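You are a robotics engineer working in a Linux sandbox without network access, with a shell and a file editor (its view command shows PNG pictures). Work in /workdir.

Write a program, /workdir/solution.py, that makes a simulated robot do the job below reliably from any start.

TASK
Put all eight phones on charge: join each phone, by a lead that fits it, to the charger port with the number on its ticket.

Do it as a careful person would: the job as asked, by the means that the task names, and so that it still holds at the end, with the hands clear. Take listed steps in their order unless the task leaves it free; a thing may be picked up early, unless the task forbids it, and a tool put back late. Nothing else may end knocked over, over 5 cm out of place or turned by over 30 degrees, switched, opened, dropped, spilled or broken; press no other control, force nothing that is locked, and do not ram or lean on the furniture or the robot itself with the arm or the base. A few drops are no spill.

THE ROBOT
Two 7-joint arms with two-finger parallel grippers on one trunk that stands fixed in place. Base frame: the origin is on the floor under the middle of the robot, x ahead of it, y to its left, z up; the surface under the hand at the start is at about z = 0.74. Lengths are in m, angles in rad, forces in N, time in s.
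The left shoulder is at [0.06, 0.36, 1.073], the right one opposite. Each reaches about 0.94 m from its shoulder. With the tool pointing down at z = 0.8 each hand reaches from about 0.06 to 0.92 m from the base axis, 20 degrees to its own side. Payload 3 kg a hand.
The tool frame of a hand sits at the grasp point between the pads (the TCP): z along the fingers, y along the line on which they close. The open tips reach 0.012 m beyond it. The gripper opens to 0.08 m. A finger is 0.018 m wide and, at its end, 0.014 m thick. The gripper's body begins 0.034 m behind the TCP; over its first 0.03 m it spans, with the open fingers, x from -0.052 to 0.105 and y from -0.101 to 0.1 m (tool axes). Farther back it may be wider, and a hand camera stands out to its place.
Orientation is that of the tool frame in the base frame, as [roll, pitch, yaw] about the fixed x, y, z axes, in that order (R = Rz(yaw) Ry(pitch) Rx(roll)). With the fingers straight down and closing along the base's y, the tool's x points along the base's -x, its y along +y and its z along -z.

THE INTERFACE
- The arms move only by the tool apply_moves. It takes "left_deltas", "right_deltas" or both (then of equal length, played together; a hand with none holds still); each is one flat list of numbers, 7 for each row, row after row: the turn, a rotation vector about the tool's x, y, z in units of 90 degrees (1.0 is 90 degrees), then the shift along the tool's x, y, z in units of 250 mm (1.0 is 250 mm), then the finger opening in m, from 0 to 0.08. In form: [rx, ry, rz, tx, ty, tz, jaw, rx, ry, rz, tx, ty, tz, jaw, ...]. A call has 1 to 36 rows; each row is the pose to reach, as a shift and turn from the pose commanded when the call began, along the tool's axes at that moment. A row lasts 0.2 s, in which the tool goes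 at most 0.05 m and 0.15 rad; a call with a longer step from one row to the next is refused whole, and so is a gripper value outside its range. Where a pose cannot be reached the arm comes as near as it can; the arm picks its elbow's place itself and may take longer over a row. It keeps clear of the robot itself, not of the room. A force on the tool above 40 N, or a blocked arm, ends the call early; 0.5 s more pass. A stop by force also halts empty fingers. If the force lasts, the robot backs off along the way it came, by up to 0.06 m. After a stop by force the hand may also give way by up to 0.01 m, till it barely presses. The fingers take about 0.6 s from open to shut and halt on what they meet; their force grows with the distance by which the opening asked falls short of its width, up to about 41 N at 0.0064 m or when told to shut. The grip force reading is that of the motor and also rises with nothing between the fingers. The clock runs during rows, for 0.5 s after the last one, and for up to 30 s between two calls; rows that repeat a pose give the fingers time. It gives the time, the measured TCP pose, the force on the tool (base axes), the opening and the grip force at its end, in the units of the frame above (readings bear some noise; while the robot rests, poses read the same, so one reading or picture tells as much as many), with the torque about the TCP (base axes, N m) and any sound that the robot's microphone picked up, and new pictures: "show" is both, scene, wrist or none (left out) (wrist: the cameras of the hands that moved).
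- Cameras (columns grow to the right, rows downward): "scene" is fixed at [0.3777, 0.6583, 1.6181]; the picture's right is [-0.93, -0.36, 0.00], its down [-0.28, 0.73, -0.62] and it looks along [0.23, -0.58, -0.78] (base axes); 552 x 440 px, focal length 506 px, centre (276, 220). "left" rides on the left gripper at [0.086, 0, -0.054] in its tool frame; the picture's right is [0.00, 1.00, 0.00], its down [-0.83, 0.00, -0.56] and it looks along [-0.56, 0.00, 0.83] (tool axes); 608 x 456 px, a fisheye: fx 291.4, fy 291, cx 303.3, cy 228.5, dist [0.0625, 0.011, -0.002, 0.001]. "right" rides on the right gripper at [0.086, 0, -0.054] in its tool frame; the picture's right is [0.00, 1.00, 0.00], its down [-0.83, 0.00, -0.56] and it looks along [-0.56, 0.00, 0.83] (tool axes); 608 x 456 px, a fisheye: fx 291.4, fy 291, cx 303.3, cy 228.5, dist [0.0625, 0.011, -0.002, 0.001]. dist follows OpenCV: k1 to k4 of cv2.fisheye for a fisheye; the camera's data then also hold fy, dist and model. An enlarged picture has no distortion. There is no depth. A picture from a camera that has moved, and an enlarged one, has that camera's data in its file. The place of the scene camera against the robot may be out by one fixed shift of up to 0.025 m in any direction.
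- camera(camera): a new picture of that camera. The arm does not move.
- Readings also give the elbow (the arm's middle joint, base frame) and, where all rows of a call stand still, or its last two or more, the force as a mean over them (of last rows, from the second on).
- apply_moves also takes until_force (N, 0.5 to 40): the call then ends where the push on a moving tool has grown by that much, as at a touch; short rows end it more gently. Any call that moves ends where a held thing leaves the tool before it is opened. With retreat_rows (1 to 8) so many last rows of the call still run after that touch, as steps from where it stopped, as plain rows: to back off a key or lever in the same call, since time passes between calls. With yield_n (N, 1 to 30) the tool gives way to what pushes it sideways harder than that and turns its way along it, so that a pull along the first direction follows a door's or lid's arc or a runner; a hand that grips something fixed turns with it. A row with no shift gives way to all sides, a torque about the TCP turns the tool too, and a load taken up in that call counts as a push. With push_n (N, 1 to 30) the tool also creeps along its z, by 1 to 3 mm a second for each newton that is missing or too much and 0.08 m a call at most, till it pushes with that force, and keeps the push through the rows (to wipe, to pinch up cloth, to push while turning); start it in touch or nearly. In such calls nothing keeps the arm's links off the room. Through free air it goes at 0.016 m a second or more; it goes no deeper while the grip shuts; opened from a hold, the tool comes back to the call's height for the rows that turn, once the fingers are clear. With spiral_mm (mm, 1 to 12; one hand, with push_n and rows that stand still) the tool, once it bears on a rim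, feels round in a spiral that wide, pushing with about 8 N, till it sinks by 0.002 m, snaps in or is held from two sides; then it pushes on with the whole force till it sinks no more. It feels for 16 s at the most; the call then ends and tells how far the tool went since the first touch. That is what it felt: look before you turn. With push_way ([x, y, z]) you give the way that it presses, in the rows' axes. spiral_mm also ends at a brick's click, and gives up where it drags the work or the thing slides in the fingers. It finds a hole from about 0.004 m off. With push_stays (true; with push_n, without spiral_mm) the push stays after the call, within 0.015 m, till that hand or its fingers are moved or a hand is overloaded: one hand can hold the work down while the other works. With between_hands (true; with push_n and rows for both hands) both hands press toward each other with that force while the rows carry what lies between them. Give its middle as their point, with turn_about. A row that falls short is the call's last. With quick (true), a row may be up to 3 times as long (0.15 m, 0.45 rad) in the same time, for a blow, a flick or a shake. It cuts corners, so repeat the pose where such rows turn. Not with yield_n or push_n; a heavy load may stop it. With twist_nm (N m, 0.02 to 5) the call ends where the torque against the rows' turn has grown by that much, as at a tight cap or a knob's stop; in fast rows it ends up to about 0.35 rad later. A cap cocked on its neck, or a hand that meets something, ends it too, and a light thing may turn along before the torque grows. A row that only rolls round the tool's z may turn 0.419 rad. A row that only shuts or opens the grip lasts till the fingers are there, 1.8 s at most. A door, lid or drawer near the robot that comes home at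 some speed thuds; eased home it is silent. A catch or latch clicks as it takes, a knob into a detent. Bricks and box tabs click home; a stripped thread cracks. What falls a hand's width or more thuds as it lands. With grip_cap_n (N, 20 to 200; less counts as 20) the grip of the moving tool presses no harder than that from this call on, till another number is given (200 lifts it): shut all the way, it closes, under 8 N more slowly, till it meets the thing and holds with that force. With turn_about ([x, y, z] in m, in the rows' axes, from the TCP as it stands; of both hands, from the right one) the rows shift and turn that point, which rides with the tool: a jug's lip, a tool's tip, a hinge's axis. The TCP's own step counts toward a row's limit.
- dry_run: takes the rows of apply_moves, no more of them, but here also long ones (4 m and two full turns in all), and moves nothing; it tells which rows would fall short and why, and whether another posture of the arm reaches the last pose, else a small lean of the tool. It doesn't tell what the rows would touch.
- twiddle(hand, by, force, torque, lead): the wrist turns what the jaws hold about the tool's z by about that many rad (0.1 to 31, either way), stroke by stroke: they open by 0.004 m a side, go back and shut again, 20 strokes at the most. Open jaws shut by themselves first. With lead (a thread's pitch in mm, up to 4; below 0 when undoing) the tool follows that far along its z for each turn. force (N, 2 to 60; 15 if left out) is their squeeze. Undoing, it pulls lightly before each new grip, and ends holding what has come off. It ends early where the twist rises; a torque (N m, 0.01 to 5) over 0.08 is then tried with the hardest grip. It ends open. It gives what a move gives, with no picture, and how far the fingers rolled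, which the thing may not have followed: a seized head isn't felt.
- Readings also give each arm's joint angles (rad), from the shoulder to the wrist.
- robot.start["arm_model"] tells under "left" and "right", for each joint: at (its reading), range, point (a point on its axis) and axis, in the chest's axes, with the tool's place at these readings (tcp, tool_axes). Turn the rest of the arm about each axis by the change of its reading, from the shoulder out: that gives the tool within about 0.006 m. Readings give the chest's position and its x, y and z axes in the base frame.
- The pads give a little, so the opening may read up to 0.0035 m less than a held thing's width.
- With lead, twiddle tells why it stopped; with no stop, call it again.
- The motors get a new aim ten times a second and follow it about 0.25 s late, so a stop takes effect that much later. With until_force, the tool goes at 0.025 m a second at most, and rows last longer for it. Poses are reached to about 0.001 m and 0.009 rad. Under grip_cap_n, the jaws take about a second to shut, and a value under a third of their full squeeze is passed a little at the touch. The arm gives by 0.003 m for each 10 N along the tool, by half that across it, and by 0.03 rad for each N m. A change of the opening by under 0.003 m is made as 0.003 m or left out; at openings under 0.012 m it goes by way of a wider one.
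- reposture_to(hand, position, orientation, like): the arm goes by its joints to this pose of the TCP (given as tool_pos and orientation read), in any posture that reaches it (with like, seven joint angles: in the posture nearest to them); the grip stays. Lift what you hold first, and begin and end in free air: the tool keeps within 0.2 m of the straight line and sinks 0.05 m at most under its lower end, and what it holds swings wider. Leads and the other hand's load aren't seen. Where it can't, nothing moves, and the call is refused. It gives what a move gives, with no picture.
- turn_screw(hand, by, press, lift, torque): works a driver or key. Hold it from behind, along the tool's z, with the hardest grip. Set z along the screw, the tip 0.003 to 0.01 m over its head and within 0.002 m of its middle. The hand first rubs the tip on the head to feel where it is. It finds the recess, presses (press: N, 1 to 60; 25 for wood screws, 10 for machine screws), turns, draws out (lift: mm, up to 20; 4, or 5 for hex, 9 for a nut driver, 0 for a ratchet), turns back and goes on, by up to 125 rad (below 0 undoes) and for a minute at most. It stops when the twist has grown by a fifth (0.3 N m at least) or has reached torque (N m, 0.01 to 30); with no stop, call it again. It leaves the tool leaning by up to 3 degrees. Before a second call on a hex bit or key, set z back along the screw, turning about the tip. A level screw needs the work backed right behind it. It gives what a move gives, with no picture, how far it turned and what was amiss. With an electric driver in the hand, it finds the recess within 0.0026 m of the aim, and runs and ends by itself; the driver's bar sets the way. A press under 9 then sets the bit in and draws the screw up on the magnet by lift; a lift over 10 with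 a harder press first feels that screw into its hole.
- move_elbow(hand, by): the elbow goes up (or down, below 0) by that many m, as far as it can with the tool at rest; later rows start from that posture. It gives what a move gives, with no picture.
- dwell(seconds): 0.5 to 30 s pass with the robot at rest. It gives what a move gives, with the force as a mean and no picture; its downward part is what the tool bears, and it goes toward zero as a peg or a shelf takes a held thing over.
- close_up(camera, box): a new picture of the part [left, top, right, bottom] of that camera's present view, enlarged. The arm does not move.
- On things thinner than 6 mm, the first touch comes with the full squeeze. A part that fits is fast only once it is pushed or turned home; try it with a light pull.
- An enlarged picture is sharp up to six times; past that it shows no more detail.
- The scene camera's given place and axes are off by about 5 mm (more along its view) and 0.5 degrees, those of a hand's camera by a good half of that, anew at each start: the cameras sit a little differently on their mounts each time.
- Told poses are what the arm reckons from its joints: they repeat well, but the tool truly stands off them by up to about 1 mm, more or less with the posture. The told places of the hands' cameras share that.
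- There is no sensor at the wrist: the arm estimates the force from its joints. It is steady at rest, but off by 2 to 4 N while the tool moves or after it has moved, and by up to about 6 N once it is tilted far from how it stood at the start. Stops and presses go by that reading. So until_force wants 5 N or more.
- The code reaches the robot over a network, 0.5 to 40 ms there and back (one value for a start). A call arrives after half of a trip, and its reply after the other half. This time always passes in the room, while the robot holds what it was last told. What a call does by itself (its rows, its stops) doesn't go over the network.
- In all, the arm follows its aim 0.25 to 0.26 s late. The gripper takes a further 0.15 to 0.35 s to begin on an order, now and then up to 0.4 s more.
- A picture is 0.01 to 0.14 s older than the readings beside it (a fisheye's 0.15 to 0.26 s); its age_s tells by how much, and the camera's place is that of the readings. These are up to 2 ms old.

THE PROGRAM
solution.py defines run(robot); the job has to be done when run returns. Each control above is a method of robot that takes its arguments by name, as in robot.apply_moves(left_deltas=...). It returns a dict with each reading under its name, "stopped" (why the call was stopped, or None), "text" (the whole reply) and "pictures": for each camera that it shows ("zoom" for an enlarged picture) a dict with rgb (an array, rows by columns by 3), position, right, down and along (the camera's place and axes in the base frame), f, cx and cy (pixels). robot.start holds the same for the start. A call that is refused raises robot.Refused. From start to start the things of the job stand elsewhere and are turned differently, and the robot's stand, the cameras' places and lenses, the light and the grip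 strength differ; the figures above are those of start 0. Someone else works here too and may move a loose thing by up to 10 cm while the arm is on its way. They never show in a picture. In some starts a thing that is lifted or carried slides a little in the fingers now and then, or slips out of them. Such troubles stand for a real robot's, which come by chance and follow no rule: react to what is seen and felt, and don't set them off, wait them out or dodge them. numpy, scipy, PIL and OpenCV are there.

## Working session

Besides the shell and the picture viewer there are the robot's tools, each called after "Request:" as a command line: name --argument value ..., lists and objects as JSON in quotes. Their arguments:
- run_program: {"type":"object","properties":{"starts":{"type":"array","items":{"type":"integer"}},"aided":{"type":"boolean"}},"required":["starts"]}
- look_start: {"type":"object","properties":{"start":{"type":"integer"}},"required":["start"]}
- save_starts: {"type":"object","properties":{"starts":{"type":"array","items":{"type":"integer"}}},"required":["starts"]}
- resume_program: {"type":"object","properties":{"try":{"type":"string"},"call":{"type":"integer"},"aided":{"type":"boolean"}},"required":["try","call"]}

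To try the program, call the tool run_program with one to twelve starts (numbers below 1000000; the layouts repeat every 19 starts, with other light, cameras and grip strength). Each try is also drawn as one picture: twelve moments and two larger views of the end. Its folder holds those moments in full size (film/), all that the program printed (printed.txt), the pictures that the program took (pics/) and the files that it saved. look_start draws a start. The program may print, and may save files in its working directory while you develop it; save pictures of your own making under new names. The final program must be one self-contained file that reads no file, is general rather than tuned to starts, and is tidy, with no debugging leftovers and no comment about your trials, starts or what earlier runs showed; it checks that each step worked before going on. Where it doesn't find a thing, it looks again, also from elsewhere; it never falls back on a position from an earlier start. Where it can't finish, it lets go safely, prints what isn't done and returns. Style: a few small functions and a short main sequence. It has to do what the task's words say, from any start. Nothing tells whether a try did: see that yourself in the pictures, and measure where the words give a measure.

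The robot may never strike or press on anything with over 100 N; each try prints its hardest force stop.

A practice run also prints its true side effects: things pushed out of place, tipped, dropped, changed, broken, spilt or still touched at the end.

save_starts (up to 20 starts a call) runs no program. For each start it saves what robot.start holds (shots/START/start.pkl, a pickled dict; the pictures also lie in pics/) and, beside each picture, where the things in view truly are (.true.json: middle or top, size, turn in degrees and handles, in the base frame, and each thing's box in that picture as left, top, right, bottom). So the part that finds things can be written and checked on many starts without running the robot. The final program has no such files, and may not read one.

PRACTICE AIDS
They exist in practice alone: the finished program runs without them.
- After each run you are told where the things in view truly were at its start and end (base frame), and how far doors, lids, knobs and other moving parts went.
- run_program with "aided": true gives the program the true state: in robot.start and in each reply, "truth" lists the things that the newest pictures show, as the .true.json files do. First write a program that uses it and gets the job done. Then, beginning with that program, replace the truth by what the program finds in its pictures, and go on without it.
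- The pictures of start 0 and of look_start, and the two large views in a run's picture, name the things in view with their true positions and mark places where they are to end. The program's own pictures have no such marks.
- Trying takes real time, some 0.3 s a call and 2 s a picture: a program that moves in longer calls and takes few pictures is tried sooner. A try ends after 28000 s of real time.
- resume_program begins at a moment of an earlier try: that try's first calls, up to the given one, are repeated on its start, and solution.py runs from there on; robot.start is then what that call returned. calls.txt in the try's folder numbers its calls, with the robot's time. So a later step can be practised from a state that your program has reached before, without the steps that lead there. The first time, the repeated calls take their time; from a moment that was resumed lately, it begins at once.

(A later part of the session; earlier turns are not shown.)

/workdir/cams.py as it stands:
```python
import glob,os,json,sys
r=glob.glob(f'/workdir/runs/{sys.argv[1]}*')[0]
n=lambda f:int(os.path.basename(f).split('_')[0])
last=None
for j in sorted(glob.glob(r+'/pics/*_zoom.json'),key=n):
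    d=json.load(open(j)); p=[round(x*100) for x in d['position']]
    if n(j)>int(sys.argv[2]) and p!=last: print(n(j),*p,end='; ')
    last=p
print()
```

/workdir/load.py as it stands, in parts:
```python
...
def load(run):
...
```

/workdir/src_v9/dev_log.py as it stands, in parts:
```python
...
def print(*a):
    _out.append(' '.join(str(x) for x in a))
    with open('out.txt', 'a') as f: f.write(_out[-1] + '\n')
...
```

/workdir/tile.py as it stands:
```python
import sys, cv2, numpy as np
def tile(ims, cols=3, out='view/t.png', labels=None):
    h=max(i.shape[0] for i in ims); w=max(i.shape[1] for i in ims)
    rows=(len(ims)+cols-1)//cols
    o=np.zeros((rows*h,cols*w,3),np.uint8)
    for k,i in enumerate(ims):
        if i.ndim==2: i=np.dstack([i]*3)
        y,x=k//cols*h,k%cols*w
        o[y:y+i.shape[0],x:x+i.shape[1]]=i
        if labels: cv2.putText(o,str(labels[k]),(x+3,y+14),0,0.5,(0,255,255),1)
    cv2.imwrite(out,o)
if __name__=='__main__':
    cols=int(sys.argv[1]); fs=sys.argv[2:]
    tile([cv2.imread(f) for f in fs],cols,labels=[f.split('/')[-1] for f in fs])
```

View /workdir/view/t67.png

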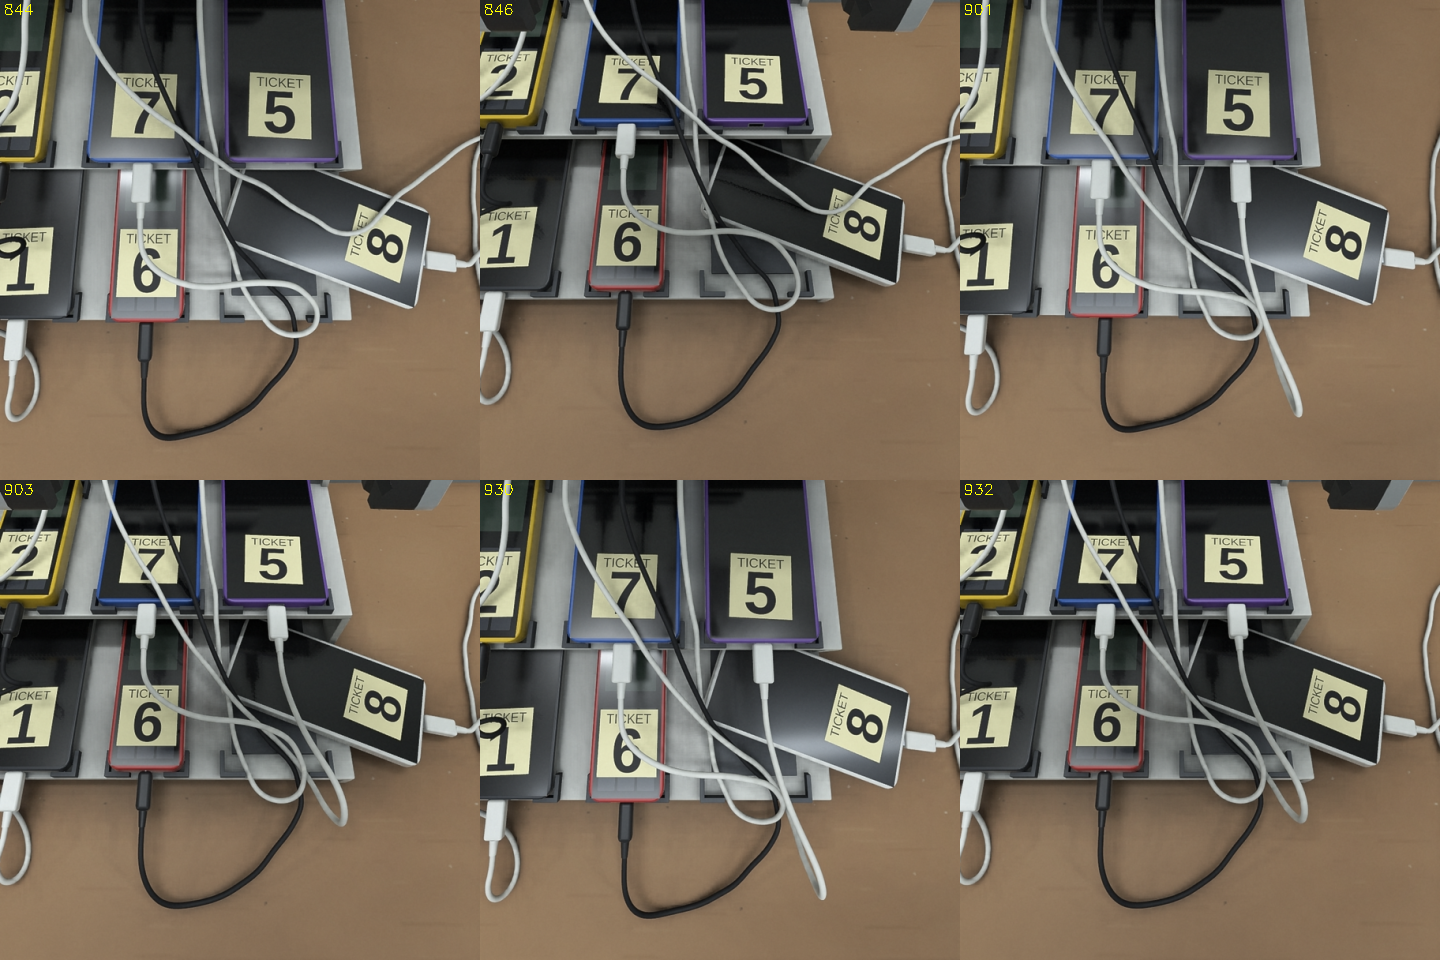

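View /workdir/view/t69.png

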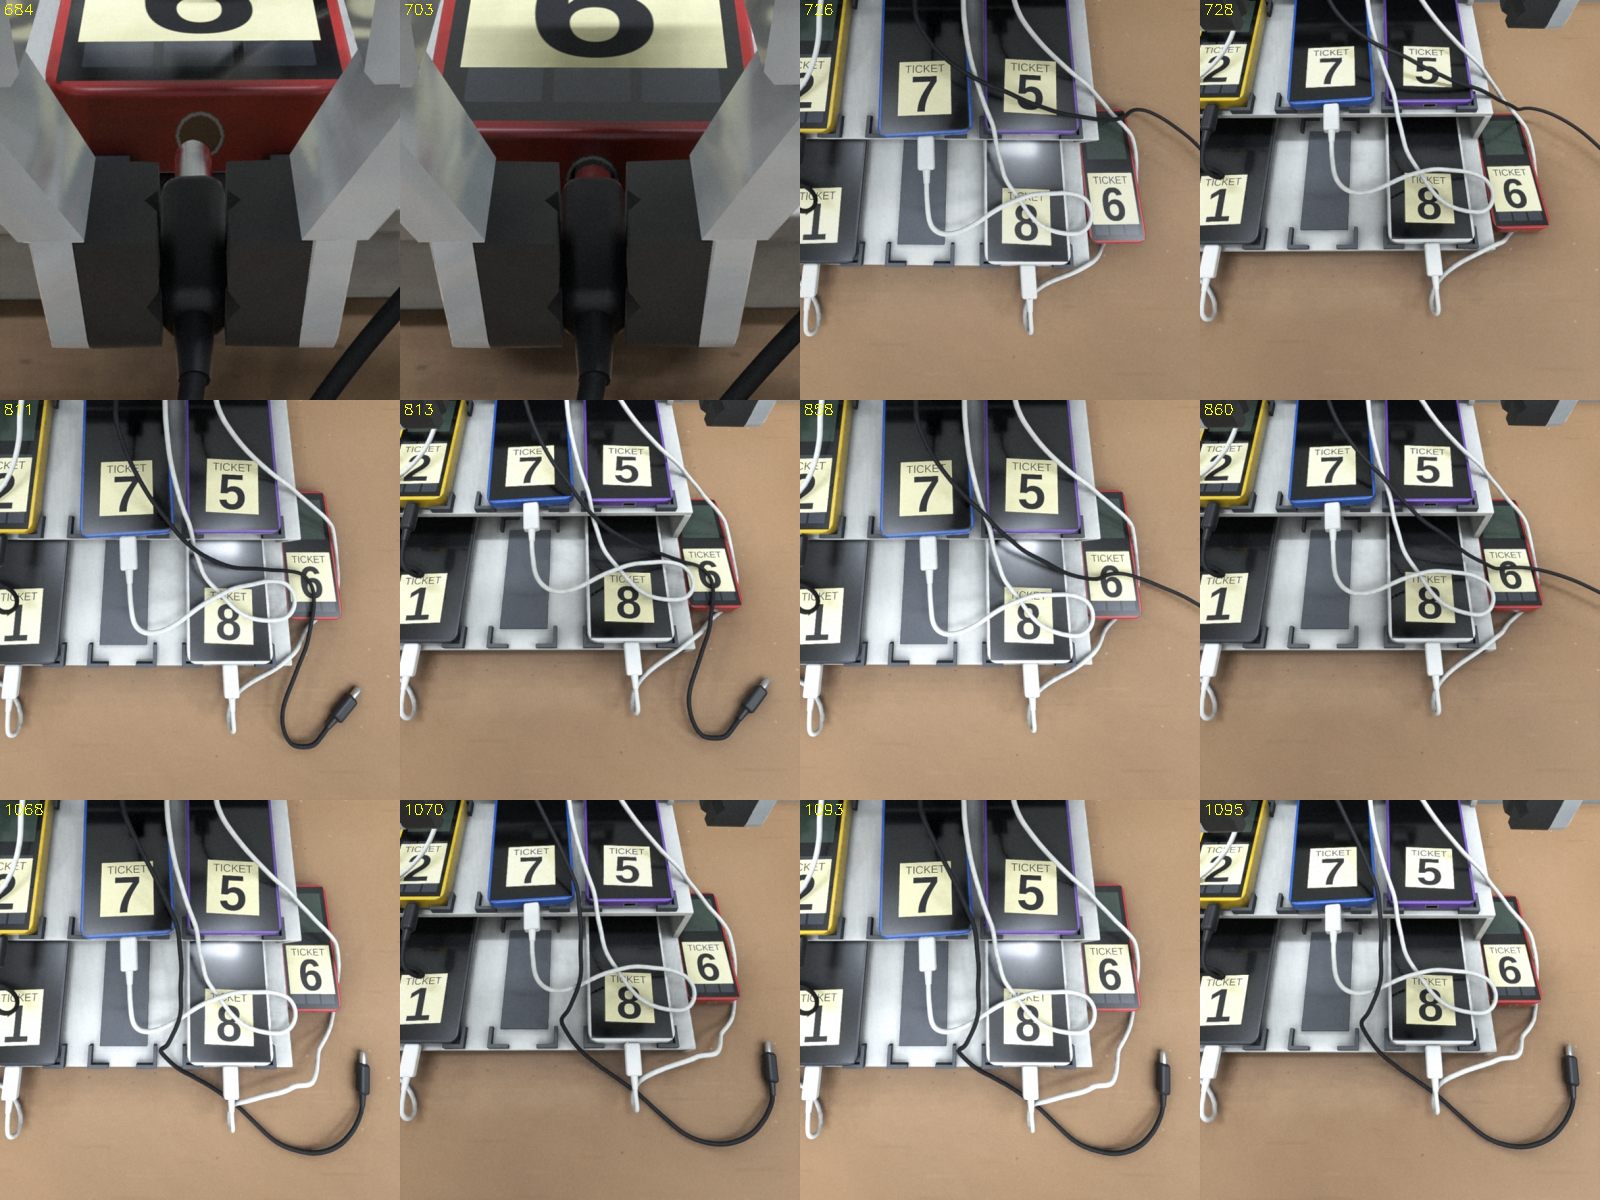

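```bash
cd /workdir; cat src/a_core.py; grep -n -i "stop" runs/091_start69/calls.txt | head -40; head -3 runs/091_start69/calls.txt
```

```text
"""Put eight phones on charge: join each one to the charger port that its ticket names."""
from collections import namedtuple
from contextlib import suppress
from itertools import combinations, product

import numpy as np
import cv2
from scipy import ndimage
from scipy.optimize import least_squares, linear_sum_assignment, minimize
from scipy.spatial import cKDTree
from scipy.spatial.transform import Rotation

UP = np.array([0.0, 0.0, 1.0])
TABLE_Z = 0.74
FINGER_TIP = 0.012      # how far the fingers reach beyond the TCP
NEAR, FAR = 0.3, 0.79   # how near to and far from its shoulder an upright hand can work


class Failed(Exception):
    """A step did not work."""


# ---------------------------------------------------------------- geometry

def turn(yaw=0.0, pitch=0.0, roll=0.0):
    """Axes of a thing that heads along yaw, with its nose raised by pitch."""
    return Rotation.from_euler('xyz', [roll, -pitch, yaw]).as_matrix()


def tool_axes(yaw=0.0, pitch=0.0, roll=0.0):
    """Fingers down, camera looking along yaw; pitch leans the finger tips that way."""
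    return turn(yaw, pitch, roll) @ np.diag([-1.0, 1.0, -1.0])


def wrap(angle):
    return (angle + np.pi) % (2 * np.pi) - np.pi


def flat(points):
    """Places on the table as complex numbers."""
    return np.asarray(points)[..., :2] @ [1, 1j]


def spot(place, z=0.0):
    return np.stack([place.real, place.imag, z + 0 * place.real], axis=-1)


def ramp(value, low, high):
    return np.clip((value - low) / (high - low), 0, 1)


def plane(origin, down, across, rows, cols):
    """A grid of points in space: origin + rows * down + cols * across."""
    return (np.asarray(origin) + np.multiply.outer(rows, down)[:, None]
            + np.multiply.outer(cols, across)[None])


def span(half, step):
    n = round(half / step)
    return np.arange(-n, n + 1) * step


def peak(score):
    """Row and column of the highest score, to a fraction of a cell."""
    index = np.unravel_index(np.argmax(score), score.shape)
    place = np.array(index, float)
    for axis, i in enumerate(index):
        if 0 < i < score.shape[axis] - 1:
            a, b, c = np.moveaxis(score, axis, -1)[index[:axis] + index[axis + 1:]][i - 1:i + 2]
            place[axis] += 0.5 * (a - c) / min(a - 2 * b + c, -1e-9)
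    return place


# ---------------------------------------------------------------- cameras and arms

class View:
    """An enlarged (pinhole) picture of a hand's camera, with the mount's error taken out."""

    def __init__(self, picture, arm):
        self.rgb = np.ascontiguousarray(picture['rgb'])
        self.f = float(picture['f'])
        self.centre = np.array([picture['cx'], picture['cy']]) - 0.5
        self.told_pos, self.told_axes = arm.camera_pose(picture)
        self.correct(arm.mount_error)

    def correct(self, mount_error):
        self.pos = self.told_pos + self.told_axes @ mount_error[:3]
        self.axes = self.told_axes @ Rotation.from_rotvec(mount_error[3:]).as_matrix()

    def project(self, points):
        local = (points - self.pos) @ self.axes
        return local[..., :2] / np.maximum(local[..., 2:], 1e-6) * self.f + self.centre

    def inset(self, points):
        """How many pixels inside the picture's border points show."""
        pixels = self.project(points)
        return np.minimum(pixels, np.array(self.rgb.shape[1::-1]) - 1 - pixels).min(axis=-1)

    def sees(self, points, margin=0):
        return self.inset(points) >= margin

    def sample(self, grid):
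        """The colours seen at a grid of points in space."""
        pixels = self.project(grid).astype(np.float32)
        return cv2.remap(self.rgb, pixels[..., 0], pixels[..., 1], cv2.INTER_LINEAR,
                         borderMode=cv2.BORDER_REPLICATE).astype(np.float32)


class Arm:
    """One arm with its gripper and camera. Poses are in the frame set by use_frame, at first the base frame."""

    def __init__(self, robot, name, sounds):
        self.robot, self.name, self.side = robot, name, 1 if name == 'left' else -1
        self.reply, self.lens = robot.start, robot.start['pictures'][name]
        self.jaw, self.sounds, self.posture = 0.08, sounds, list(robot.start[name + '_joint angles'])
        self.use_frame(np.zeros(3), np.eye(3))
        pos, axes = self.camera_pose(self.lens)
        self.mount_pos, self.mount_axes = self.axes.T @ (pos - self.pos), self.axes.T @ axes
        self.mount_error = np.zeros(6)

    def use_frame(self, origin, axes):
        self.origin, self.frame = origin, axes
        self.shoulder = flat(([0.06, self.side * 0.36, 0] - origin) @ axes)
        self.read(self.reply)

    def camera_pose(self, picture):
        axes = Rotation.from_matrix(np.array([picture['right'], picture['down'], picture['along']], float).T)
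        return (picture['position'] - self.origin) @ self.frame, self.frame.T @ axes.as_matrix()

    def read(self, reply):
        self.reply = reply
        self.pos = (reply[self.name + '_tool_pos'] - self.origin) @ self.frame
        self.axes = self.frame.T @ Rotation.from_euler('xyz', reply[self.name + '_orientation']).as_matrix()
        self.force, self.width = reply[self.name + '_force'] @ self.frame, reply[self.name + '_width']
        return reply

    def reachable(self, pos):
        """The nearest place to pos that is not too close to the shoulder."""
        out, least = flat(pos) - self.shoulder, NEAR - 0.02 + 0.025 * ramp(pos[2] + self.origin[2] - TABLE_Z, 0.03, 0.12)
        return spot(self.shoulder + out * max(least / abs(out), 1), pos[2])

    def play(self, rows, **options):
        """Run rows of (turn, shift), given in the frame's axes from the present pose."""
        deltas = [[*(spin @ self.axes / (np.pi / 2)), *(shift @ self.axes / 0.25), self.jaw] for spin, shift in rows]
        return self.read(self.listen(self.robot.apply_moves(**{self.name + '_deltas': np.ravel(deltas).tolist()}, **options)))

    def spin_to(self, axes):
        return np.zeros(3) if axes is None else Rotation.from_matrix(axes @ self.axes.T).as_rotvec()

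    def straight(self, pos, axes, step, rest=0, **options):
        """Go straight to a pose, at most step m a row, then stand still for rest rows; gives whether nothing stopped it."""
        for _ in range(4):
            spin = self.spin_to(axes)
            count = int(max(np.linalg.norm(pos - self.pos) / step, np.linalg.norm(spin) / 0.13)) + 1
            shares = (np.minimum(np.arange(1, count + rest + 1), count) / count)[:36]
            rows = [(spin * s, self.reachable(self.pos + s * (pos - self.pos)) - self.pos) for s in shares]
            if self.play(rows, **options)['stopped'] or shares[-1] == 1:
                break
        return not self.reply['stopped']

    def move(self, pos, axes=None, step=0.035, **options):
        """Go to a pose, by way of the wrist's middle if the short way round would overturn it."""
        middle = -0.4 * self.side
        direct = abs(wrap(np.angle(flat(-self.axes[:, 0])) - middle) + self.spin_to(axes)[2]) <= np.pi
        return (direct or self.straight((self.pos + pos) / 2, tool_axes(middle), step)) and self.straight(pos, axes, step, **options)

    def go(self, pos, axes=None, **options):
        """Move through free air, and fail unless the hand gets there."""
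        pos = self.reachable(pos)
        arrived = self.move(pos, axes, **options) and np.linalg.norm(self.pos - pos) < 0.01
        if not arrived or np.linalg.norm(self.spin_to(axes)) > 0.1:
            raise Failed(f'the {self.name} hand did not get to {np.round(pos, 3)}: {self.reply["stopped"] or "out of reach"}')

    def rise(self, height):
        if self.pos[2] < height - 0.005:
            self.move(spot(flat(self.pos), height))

    def unwind(self):
        """Bring the elbow back upright where it has swung aside, and open it where it is folded shut."""
        joints, out = self.name + '_joint angles', flat(self.pos) - self.shoulder
        if self.reply[joints][3] > 3:
            self.move(self.pos + spot(0.04 * out / abs(out)))
        if abs(self.reply[joints][2]) > 0.7:
            with suppress(self.robot.Refused):
                self.read(self.robot.reposture_to(hand=self.name, position=list(self.reply[self.name + '_tool_pos']),
                                                  orientation=list(self.reply[self.name + '_orientation']), like=self.posture))

    def listen(self, reply):
        self.sounds += [line for line in reply['text'].splitlines() if line.startswith('heard')]
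        return reply

    def heard(self, sound):
        """Whether this sound has come since it was last asked for."""
        count, self.sounds[:] = len(self.sounds), [line for line in self.sounds if sound not in line]
        return len(self.sounds) < count

    def grip(self, opening):
        self.jaw = float(opening)
        self.move(self.pos, rest=3)

    def holds(self, width):
        """Whether the fingers are shut on a thing about this wide."""
        return self.jaw == 0 and -0.0022 < self.width - width < 0.0004

    def pixels(self, points):
        """Where points lie in the hand camera's present fisheye view."""
        local = (points - self.pos - self.axes @ self.mount_pos) @ (self.axes @ self.mount_axes)
        radius = np.maximum(np.hypot(local[:, 0], local[:, 1]), 1e-9)
        angle = np.arctan2(radius, local[:, 2])
        bent = angle * np.polyval([*self.lens['dist'][::-1], 1.0], angle ** 2)
        return local[:, :2] * (bent / radius)[:, None] * self.lens['f'] + [self.lens['cx'], self.lens['cy']]

    def look(self, points, margin=0.0):
        """An enlarged picture that takes in these points, with a margin in m round them."""
        corners = margin * np.vstack([np.eye(3), -np.eye(3)])
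        pixels = self.pixels((np.reshape(points, (-1, 1, 3)) + corners).reshape(-1, 3))
        size = np.array(self.lens['rgb'].shape[1::-1])
        low = np.clip(pixels.min(0), 0, size - 40)
        high = np.clip(pixels.max(0), low + 40, size)
        reply = self.listen(self.robot.close_up(camera=self.name, box=[*low.tolist(), *high.tolist()]))
        return View(reply['pictures']['zoom'], self)

1 1.3 s apply_moves
2 3.2 s apply_moves
3 3.2 s close_up
```

```bash
cd /workdir; python cams.py 091_start69 655 | head -50; sed -n 655,730p runs/091_start69/calls.txt | tr '\n' ';'; echo; python cams.py 091_start67 560 | head -120
```

```text
663 42 -46 121; 670 40 -39 85; 672 48 -41 85; 684 25 -17 84; 703 25 -17 83; 724 42 -46 121; 726 46 -21 108; 728 33 -21 105; 730 26 -21 97; 736 36 -21 103; 738 46 -21 106; 741 42 -46 121; 784 26 -46 85; 786 31 -40 85; 798 27 -33 82; 802 26 -34 81; 809 42 -46 121; 811 46 -21 108; 813 33 -21 105; 815 26 -21 98; 821 36 -21 103; 823 46 -21 106; 826 42 -46 121; 848 47 -17 94; 858 46 -21 108; 860 33 -21 105; 862 26 -21 98; 868 36 -21 103; 870 46 -21 106; 873 42 -46 121; 916 40 -37 85; 918 48 -40 85; 987 42 -46 121; 994 34 -52 85; 996 38 -45 85; 1066 42 -46 121; 1068 46 -21 108; 1070 33 -21 105; 1072 26 -21 98; 1078 36 -21 103; 1080 46 -21 106; 1093 46 -21 108; 1095 33 -21 105; 1097 26 -21 97; 1103 36 -21 103; 1105 46 -21 106; 1108 42 -46 121; 1129 45 -4 108; 1131 33 -4 105; 1133 26 -4 98; 1142 35 -4 103; 1145 46 -4 106; 
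655 1015.1 s apply_moves;656 1017.8 s apply_moves;657 1017.8 s close_up;658 1019.3 s apply_moves;659 1022.6 s apply_moves;660 1027.1 s apply_moves;661 1028.6 s apply_moves;662 1030.3 s apply_moves;663 1031.4 s apply_moves;664 1032.8 s apply_moves;665 1035.1 s apply_moves;666 1036.8 s reposture_to;667 1037.5 s apply_moves;668 1037.5 s close_up;669 1040.2 s apply_moves;670 1040.2 s close_up;671 1041.9 s apply_moves;672 1041.9 s close_up;673 1046.8 s apply_moves;674 1046.8 s close_up;675 1046.8 s close_up;676 1046.8 s close_up;677 1046.8 s close_up;678 1046.8 s close_up;679 1048.5 s apply_moves;680 1048.5 s close_up;681 1050.1 s apply_moves;682 1050.1 s close_up;683 1052.9 s apply_moves;684 1053.6 s apply_moves;685 1053.6 s close_up;686 1053.6 s close_up;687 1053.7 s close_up;688 1053.7 s close_up;689 1060.8 s apply_moves;690 1062.4 s apply_moves;691 1064.1 s apply_moves;692 1065.6 s apply_moves;693 1067.1 s apply_moves;694 1067.8 s apply_moves;695 1070.5 s apply_moves;696 1071.6 s apply_moves;697 1073.3 s apply_moves;698 1074.4 s apply_moves;699 1075.7 s apply_moves;700 1079.0 s apply_moves;701 1079.7 s apply_moves;702 1079.7 s close_up;703 1079.7 s close_up;704 1079.8 s close_up;705 1079.8 s close_up;706 1079.8 s close_up;707 1088.6 s apply_moves;708 1090.1 s apply_moves;709 1091.9 s apply_moves;710 1093.2 s apply_moves;711 1094.9 s apply_moves;712 1095.8 s apply_moves;713 1097.5 s apply_moves;714 1098.6 s apply_moves;715 1100.1 s apply_moves;716 1101.2 s apply_moves;717 1102.8 s apply_moves;718 1105.7 s apply_moves;719 1106.4 s apply_moves;720 1106.4 s close_up;721 1106.4 s close_up;722 1106.5 s close_up;723 1106.5 s close_up;724 1106.5 s close_up;725 1113.7 s apply_moves;726 1115.2 s apply_moves;727 1115.3 s close_up;728 1117.5 s apply_moves;729 1117.5 s close_up;730 1120.4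 s apply_moves;
589 59 -49 85; 591 56 -41 85; 603 58 -11 94; 613 53 -36 121; 614 52 -36 121; 620 48 -36 85; 622 56 -34 85; 634 46 -7 88; 645 52 -36 121; 665 56 -11 108; 667 44 -12 105; 669 36 -11 98; 674 56 -11 106; 677 52 -36 121; 714 53 -36 121; 721 39 -39 85; 723 36 -32 85; 736 58 -8 94; 745 52 -36 121; 747 56 -11 108; 749 44 -11 105; 751 36 -11 98; 757 56 -11 106; 760 52 -36 121; 766 49 -32 85; 768 57 -31 85; 781 35 -7 84; 793 52 -36 121; 819 54 -32 85; 821 60 -38 85; 833 57 -4 94; 842 52 -36 121; 844 56 -11 108; 846 44 -11 105; 848 36 -11 98; 855 46 -11 103; 857 56 -11 106; 860 52 -36 121; 867 52 -33 85; 869 60 -31 85; 881 46 -16 88; 886 46 -16 89; 901 56 -11 108; 903 44 -12 105; 905 36 -11 98; 913 46 -11 103; 915 56 -11 106; 930 56 -11 108; 932 44 -12 105; 934 36 -11 98; 942 46 -12 103; 944 56 -11 106; 951 56 6 108; 953 44 6 105; 955 36 6 98; 964 46 6 103; 967 56 6 106; 
```

```bash
cd /workdir; ls runs/091_start69/pics | sed -n '1,2000p' | grep png | awk -F_ '$1>=655 && $1<=730' | tr '\n' ' '; echo;  ls runs/091_start67/pics | grep png | awk -F_ '$1>=700 && $1<=850' | tr '\n' ' '; cat zp.py; python zp.py 091_start67 747,749,751,752,753,757,758,781,833,844,848,855 0 4 400; cp view/t.png view/t67.png; python zp.py 091_start69 663,670,672,684,703,724,726,730 0 4 400; cp view/t.png view/t69.png
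```

```text
663_zoom.png 664_zoom.png 665_zoom.png 666_zoom.png 667_zoom.png 670_zoom.png 672_zoom.png 684_zoom.png 692_zoom.png 703_zoom.png 712_zoom.png 724_zoom.png 726_zoom.png 728_zoom.png 730_zoom.png 
714_zoom.png 715_zoom.png 716_zoom.png 717_zoom.png 718_zoom.png 721_zoom.png 723_zoom.png 736_zoom.png 745_zoom.png 747_zoom.png 749_zoom.png 751_zoom.png 752_zoom.png 753_zoom.png 754_zoom.png 757_zoom.png 760_zoom.png 761_zoom.png 762_zoom.png 763_zoom.png 766_zoom.png 768_zoom.png 781_zoom.png 793_zoom.png 794_zoom.png 795_zoom.png 796_zoom.png 797_zoom.png 811_zoom.png 812_zoom.png 813_zoom.png 814_zoom.png 815_zoom.png 819_zoom.png 821_zoom.png 833_zoom.png 842_zoom.png 844_zoom.png 846_zoom.png 848_zoom.png 849_zoom.png 850_zoom.png # zp.py RUN first last cols size [stride] -> zooms by picture number, labelled with number and camera position
import sys,glob,os,cv2,json,numpy as np
from tile import tile
r=glob.glob(f'/workdir/runs/{sys.argv[1]}*')[0]
n=lambda f:int(os.path.basename(f).split('_')[0])
zs=sorted(glob.glob(r+'/pics/*_zoom.png'),key=n)
if ',' in sys.argv[2]: zs=[z for z in zs if n(z) in map(int,sys.argv[2].strip(',').split(','))]
else: zs=[z for z in zs if int(sys.argv[2])<=n(z)<=int(sys.argv[3])]
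s=int(sys.argv[5]); ims=[cv2.imread(z)[::-1,::-1] for z in zs]
tile([cv2.resize(i,(int(s*i.shape[1]/max(i.shape)),int(s*i.shape[0]/max(i.shape))),interpolation=cv2.INTER_AREA) for i in ims],int(sys.argv[4]),labels=[n(z) for z in zs])
```

View /workdir/view/t67.png

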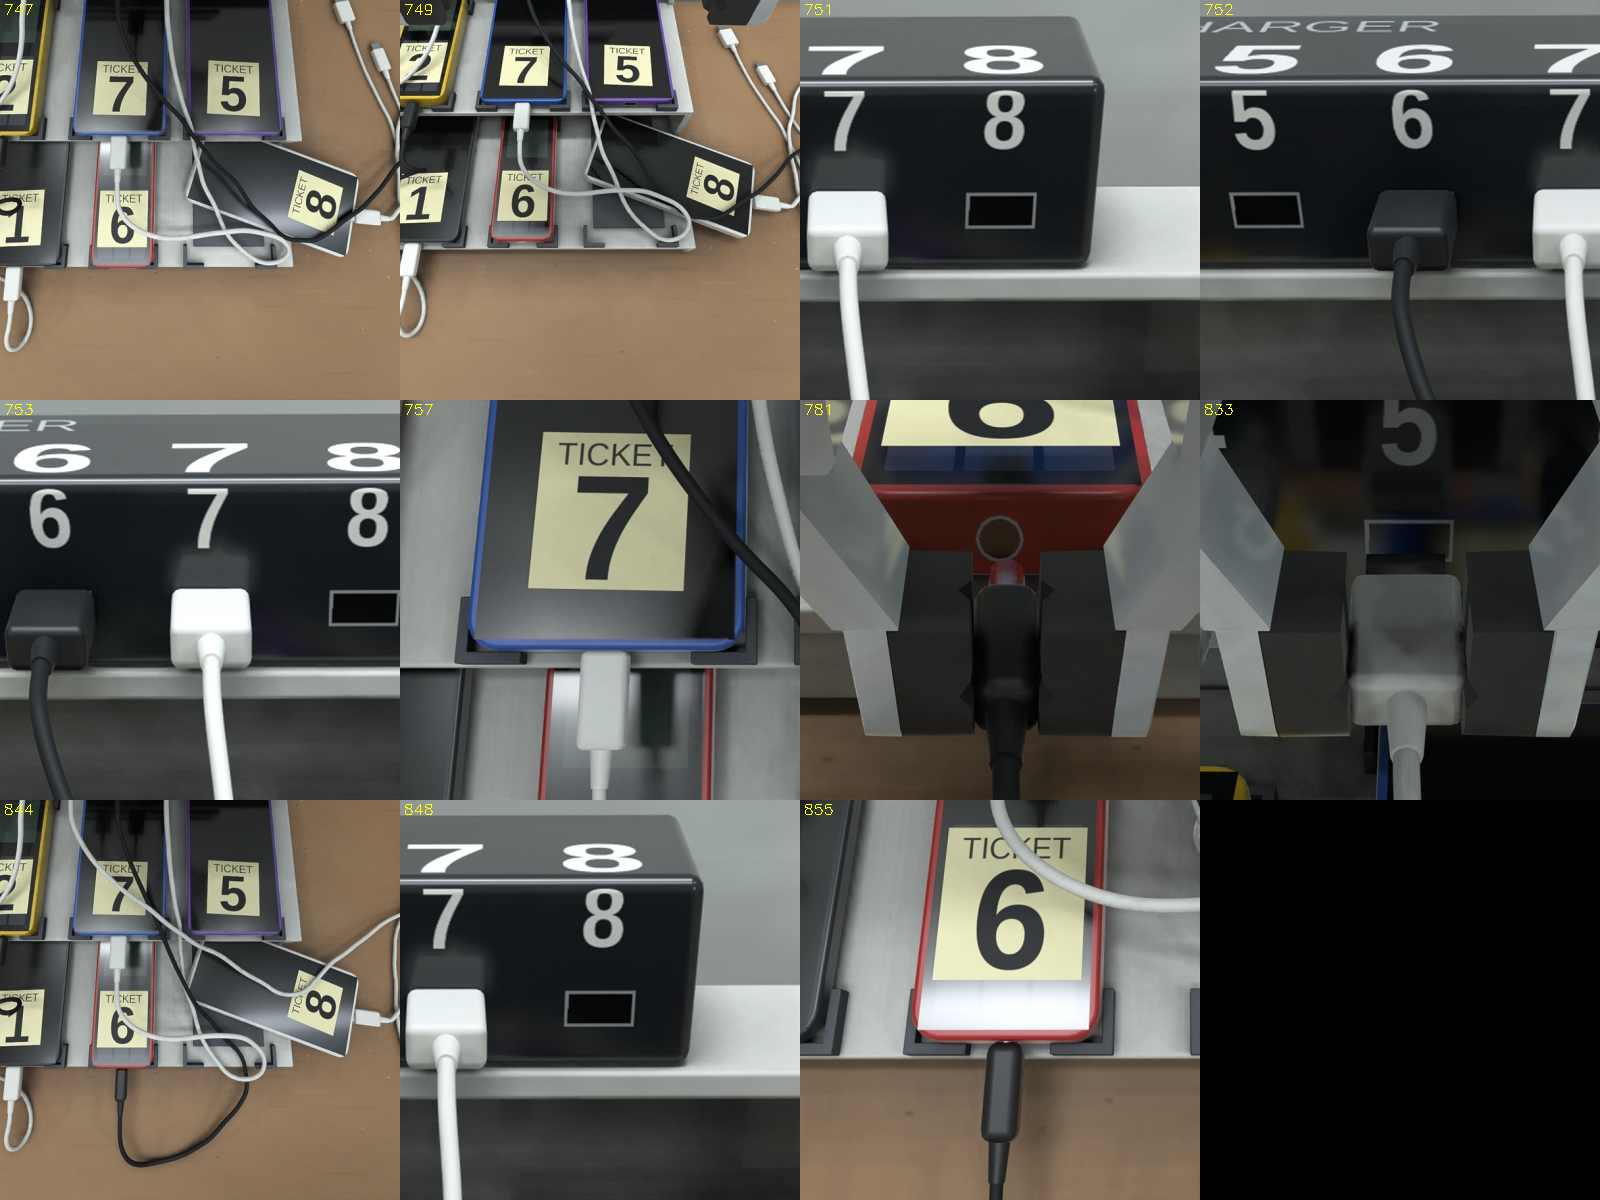

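View /workdir/view/t69.png

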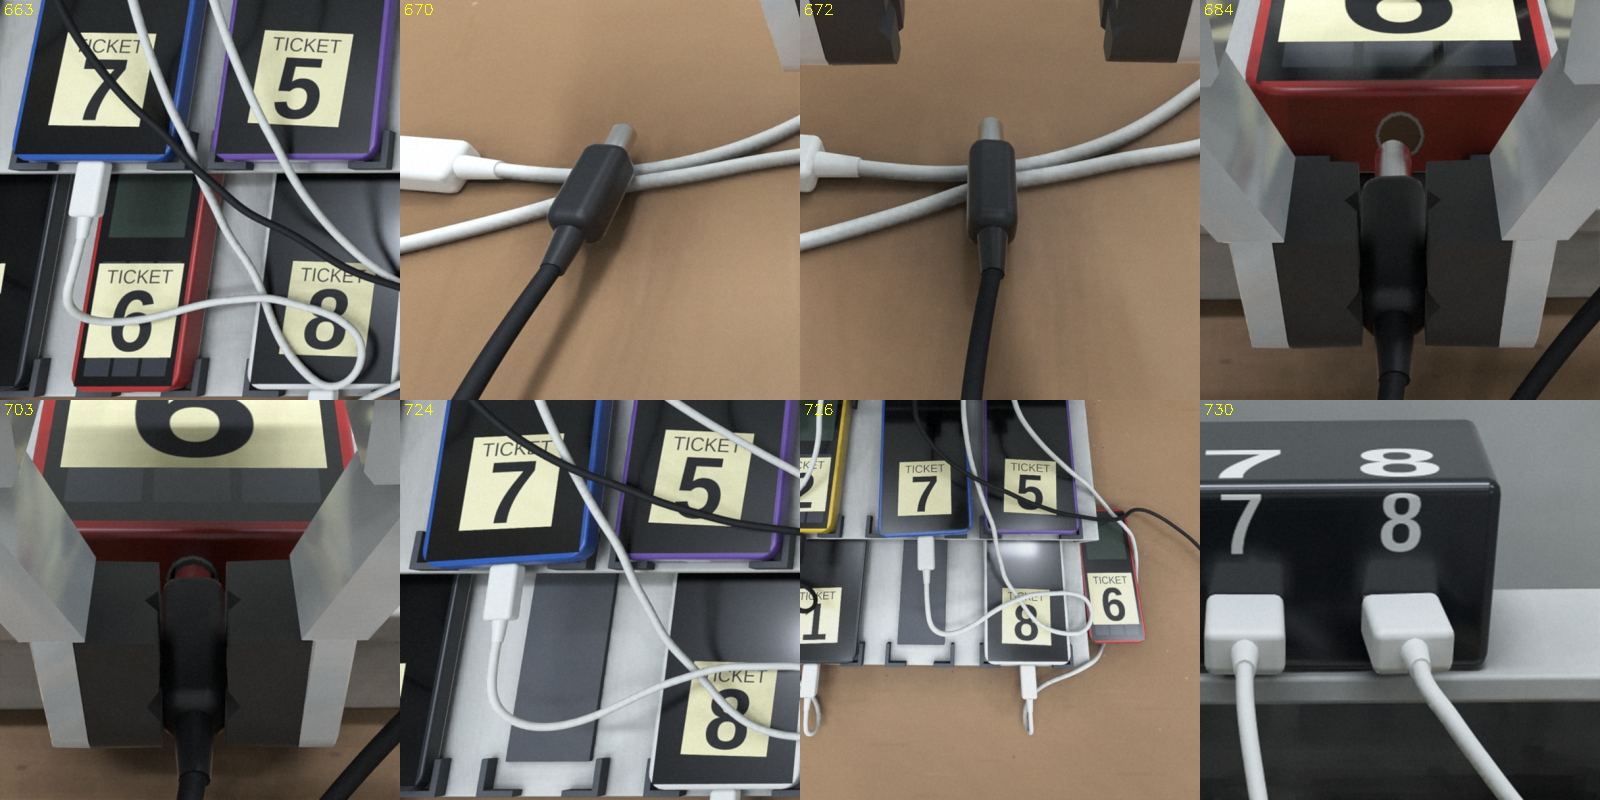

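```bash
cd /workdir; python zp.py 091_start69 684,692,703,712 0 4 400; cp view/t.png view/t69.png; for n in 684 692 703 712; do python -c "
import json;d=json.load(open('runs/091_start69/pics/${n}_zoom.json'));print($n,d.get('position'))"; done; cat off.py; sed -n '/^def seat/,/^def [a-z_]*(/p' src/c_plugs.py; python zp.py 091_start67 613,645,665,667,669,677,714,745,905,934 0 5 320; cp view/t.png view/t67.png; grep -n "close_up" runs/091_start69/calls.txt | awk '{print $1}' | cut -d: -f1 | tr '\n' ' ' | cut -c1-100; ls runs/091_start67/film
```

```text
684 [0.2529, -0.1668, 0.8353]
692 [0.2547, -0.167, 0.8405]
703 [0.2486, -0.167, 0.8288]
712 [0.2468, -0.1683, 0.8281]
# offline tools for tidy runs: views from pics, calibration replayed from the saved zooms
import glob,os,json,numpy as np,cv2,types,pickle
import solution as S
np.set_printoptions(precision=3,suppress=True,linewidth=160)
num=lambda f:int(os.path.basename(f).split('_')[0])
class A:
    def __init__(s,side): s.side=side; s.origin=np.zeros(3); s.frame=np.eye(3); s.mount_error=np.zeros(6)
    camera_pose=S.Arm.camera_pose
    def use_frame(s,o,f): s.origin,s.frame=o,f; s.shoulder=S.flat(([0.06,s.side*0.36,0]-o)@f)
class Run:
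    def __init__(s,name):
        s.dir=glob.glob(f'/workdir/runs/{name}*')[0]; s.nums=sorted(num(f) for f in glob.glob(s.dir+'/pics/*_zoom.json'))
        s.arms=L,R=A(1),A(-1); k=0
        while True:
            sc,o,yaw=S.find_rack(s.view(s.nums[k],L)); k+=1
            if sc>30: break
        for a in s.arms: a.use_frame(o,S.turn(yaw))
        it=iter(s.nums[k:])
        def sight(arm):
            out=[]
            for _ in range(6):
                v=s.view(next(it),arm)
                for t,m in enumerate(S.SLOTS+S.TICKET_AT):
                    c=S.ticket_corners(v,m)
                    if c is not None: out.append((int(arm.side<0),v,t,c))
            return out
        S.sight_tickets=sight; s.tickets=S.calibrate(s.arms)
    def pic(s,n):
        f=glob.glob(s.dir+f'/pics/*{n:03d}_zoom.json'); f=[x for x in f if num(x)==n][0]
        d={k:np.array(v) if isinstance(v,list) else v for k,v in json.load(open(f)).items()}; d['rgb']=cv2.imread(f[:-4]+'png')[...,::-1]; return d
    def view(s,n,arm): return S.View(s.pic(n),arm)
    def map(s,n,arm):
        i=s.nums.index(n); ys=np.sort(arm.side*np.array([-0.03,0.57]))
        return S.Map([s.view(k,arm) for k in s.nums[i:i+4]],[-0.21,ys[0]],[0.3,ys[1]])
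    def phones(s,arm):
        slots=[5,0,1,4] if arm.side>0 else [3,2,6,7]
        return [S.Phone(s.tickets[k],n,S.SLOTS[k]+S.PORT_HEIGHTS[n]*S.UP) for k in slots for n in ['round' if k in (5,2) else 'C']]
def seat(view, kind, port, axes):
    """From 0 to 1: how plainly the outline of a plug shows straight before a port; and how far it stands out."""
    scale = np.linalg.norm(port - view.pos) / view.f / 0.00025
    logs = np.log(cv2.resize(np.float32(view.rgb), None, fx=scale, fy=scale, interpolation=cv2.INTER_AREA) + 8)
    slopes = ndimage.gaussian_filter(logs, (1.2, 1.2, 0), (0, 1, 0)) + 1j * ndimage.gaussian_filter(logs, (1.2, 1.2, 0), (1, 0, 0))
    fits = []
    for out, aside, above in product(span(0.003, 0.0005) + 0.001, span(0.0015, 0.0005), span(0.0005, 0.0005)):
        body = port + (SHAPES[kind][2][1] + [-BODY - out, aside, above]) @ axes.T
        hull = flat(cv2.convexHull(np.float32((view.project(body) + 0.5) * scale - 0.5))[:, 0])
        reach = np.r_[0, np.cumsum(abs(np.roll(hull, -1) - hull))]
        rim = np.interp(np.linspace(0, reach[-1], 81), reach, np.r_[hull, hull[0]])
        middles, along = (rim[1:] + rim[:-1] + 1 + 1j) / 2, np.diff(rim)
        slope = slopes[np.clip(np.int32(middles.imag), 0, len(logs) - 1), np.clip(np.int32(middles.real), 0, logs.shape[1] - 1)]
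        slope *= (abs(along) / along)[:, None]
        edge = np.linalg.norm(slope.imag, axis=1) - 3 * np.linalg.norm(slope.real, axis=1)
        fits.append((np.mean(ramp(edge, 0, 0.03) + 0.3 * ramp(edge, 0, 0.3)), np.mean(ramp(edge, 0, 0.03)), out))
    return max(fits)[1:]


class Map:
    """Pictures from one place laid out on the table's level, and what is white, black or metal there."""
    LEVEL, step = 0.003, 0.0005

    def __init__(self, views, low, high):
        self.eye, self.low = views[0].pos, np.array(low)
        self.grid = plane([0, 0, self.LEVEL], [1, 0, 0], [0, 1, 0], *(np.arange(a, b, self.step) for a, b in zip(low, high)))
        weights = [np.float32(ramp(view.inset(self.grid), 0, 40))[..., None] for view in views]
        self.rgb = sum(view.sample(self.grid) * w for view, w in zip(views, weights)) / (sum(weights) + 1e-6)
        smooth = cv2.GaussianBlur(self.rgb, (0, 0), 0.5) + 8
        top = (sum(weights)[..., 0] > 0) & on_table(self.grid)
        ratio = smooth / np.median(smooth[top], axis=0)
        tint = np.log(ratio[..., 2] / ratio[..., 0])
        wood = np.float32(top & (abs(tint) < 0.05))
        local = [cv2.blur(a, (round(0.08 / self.step),) * 2) + 0.01 for a in (wood * ratio[..., 1], wood)]
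        self.light = light = ratio[..., 1] * local[1] / local[0]
        self.covered = np.maximum(ramp(tint - np.clip(0.22 * light, 0.14, 0.31), -0.08, 0.08), 1 - ramp(light, 0.4, 0.55))
        shades = [ramp(light, 1.0, 1.5), 1 - ramp(light, 0.75, 1.0), ramp(light, 0.65, 0.9) * (1 - 0.3 * ramp(light, 1.45, 1.8))]
        self.odds = np.float32(np.where(top, 2 * np.array(shades) * self.covered - 1, -0.3))

    def cells(self, points):
        """Where points in space show in the map, as row and column."""
        rays = points - self.eye
        return (self.eye[:2] + rays[..., :2] * (self.LEVEL - self.eye[2]) / rays[..., 2:] - self.low) / self.step

    def at(self, layer, places):
        """A layer's values at places on the table."""
        cells = np.clip(np.int32((places[..., :2] - self.low) / self.step + 0.5), 0, np.array(layer.shape) - 1)
        return layer[cells[..., 0], cells[..., 1]]

    def guesses(self, shade, x, y, heading):
        """The plugs of each kind, flat or on edge and pointing either way, that fit best near a place; the likeliest first."""
        plugs = [Plug(kind, x, y, heading + flip, roll) for kind in KINDS if kind.shade == shade
                 for flip in (0, np.pi) for roll in (0, 1.57)[:1 if kind.name == 'round' else 2]]
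        return sorted((refine([self], plug, 3, 2, 0.06) for plug in plugs), key=lambda plug: -plug.score)

    def sights(self):
        """The plugs that show in the map: for each a list of what it may be, the likeliest first."""
        step = 3 * self.step
        odds = [cv2.blur(layer, (3, 3))[::3, ::3] for layer in self.odds]
        window = plane([0, 0], [1, 0], [0, 1], span(0.024, step), span(0.024, step))
        headings, found, kept = np.arange(36) * np.pi / 18, [], []
        for shade in (WHITE, BLACK):
            scores = []
            for heading in headings:
                along, across = np.moveaxis(window @ turn(heading)[:2, :2], -1, 0)
                masks = [(abs(along) < BODY) & (abs(across) < 0.005), (abs(along - BODY - 0.004) < 0.003) & (abs(across) < 0.003)]
                scores.append(sum(weight * cv2.filter2D(odds[layer], -1, np.float32(mask / mask.sum()))
                                  for layer, mask, weight in zip((shade, METAL), masks, (1, 0.5))))
            best, which = np.max(scores, axis=0), np.argmax(scores, axis=0)
            for row, col in np.argwhere((best > 0.3) & (best == ndimage.maximum_filter(best, 9))):
                x, y = self.low + np.array([row, col]) * step
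                if x < -0.04 or abs(y) > 0.175:
                    found.append(self.guesses(shade, x, y, headings[which[row, col]]))
        for guesses in sorted(found, key=lambda guesses: -guesses[0].score):
            best = guesses[0]
            if best.score > 1.4 and all(np.any(abs(((best.pos - other.pos) @ turn(other.heading))[:2]) > [0.022, 0.007]) for other, *_ in kept):
                unlike = {}
                for plug in guesses:
                    unlike.setdefault((plug.end, abs(wrap(plug.heading - best.heading)) > 1), plug)
                kept.append([plug for plug in unlike.values() if plug.score > best.score - 1])
        return kept


def on_table(points, margin=0.0):
3 5 7 9 11 13 15 19 21 23 25 27 29 34 36 38 40 45 47 49 51 56 57 58 59 60 63 65 77 86 87 88 89 90 93
00_0s.png
01_34s.png
02_92s.png
03_137s.png
04_194s.png
05_309s.png
06_430s.png
07_661s.png
08_781s.png
09_915s.png
10_1135s.png
11_1302s.png
```

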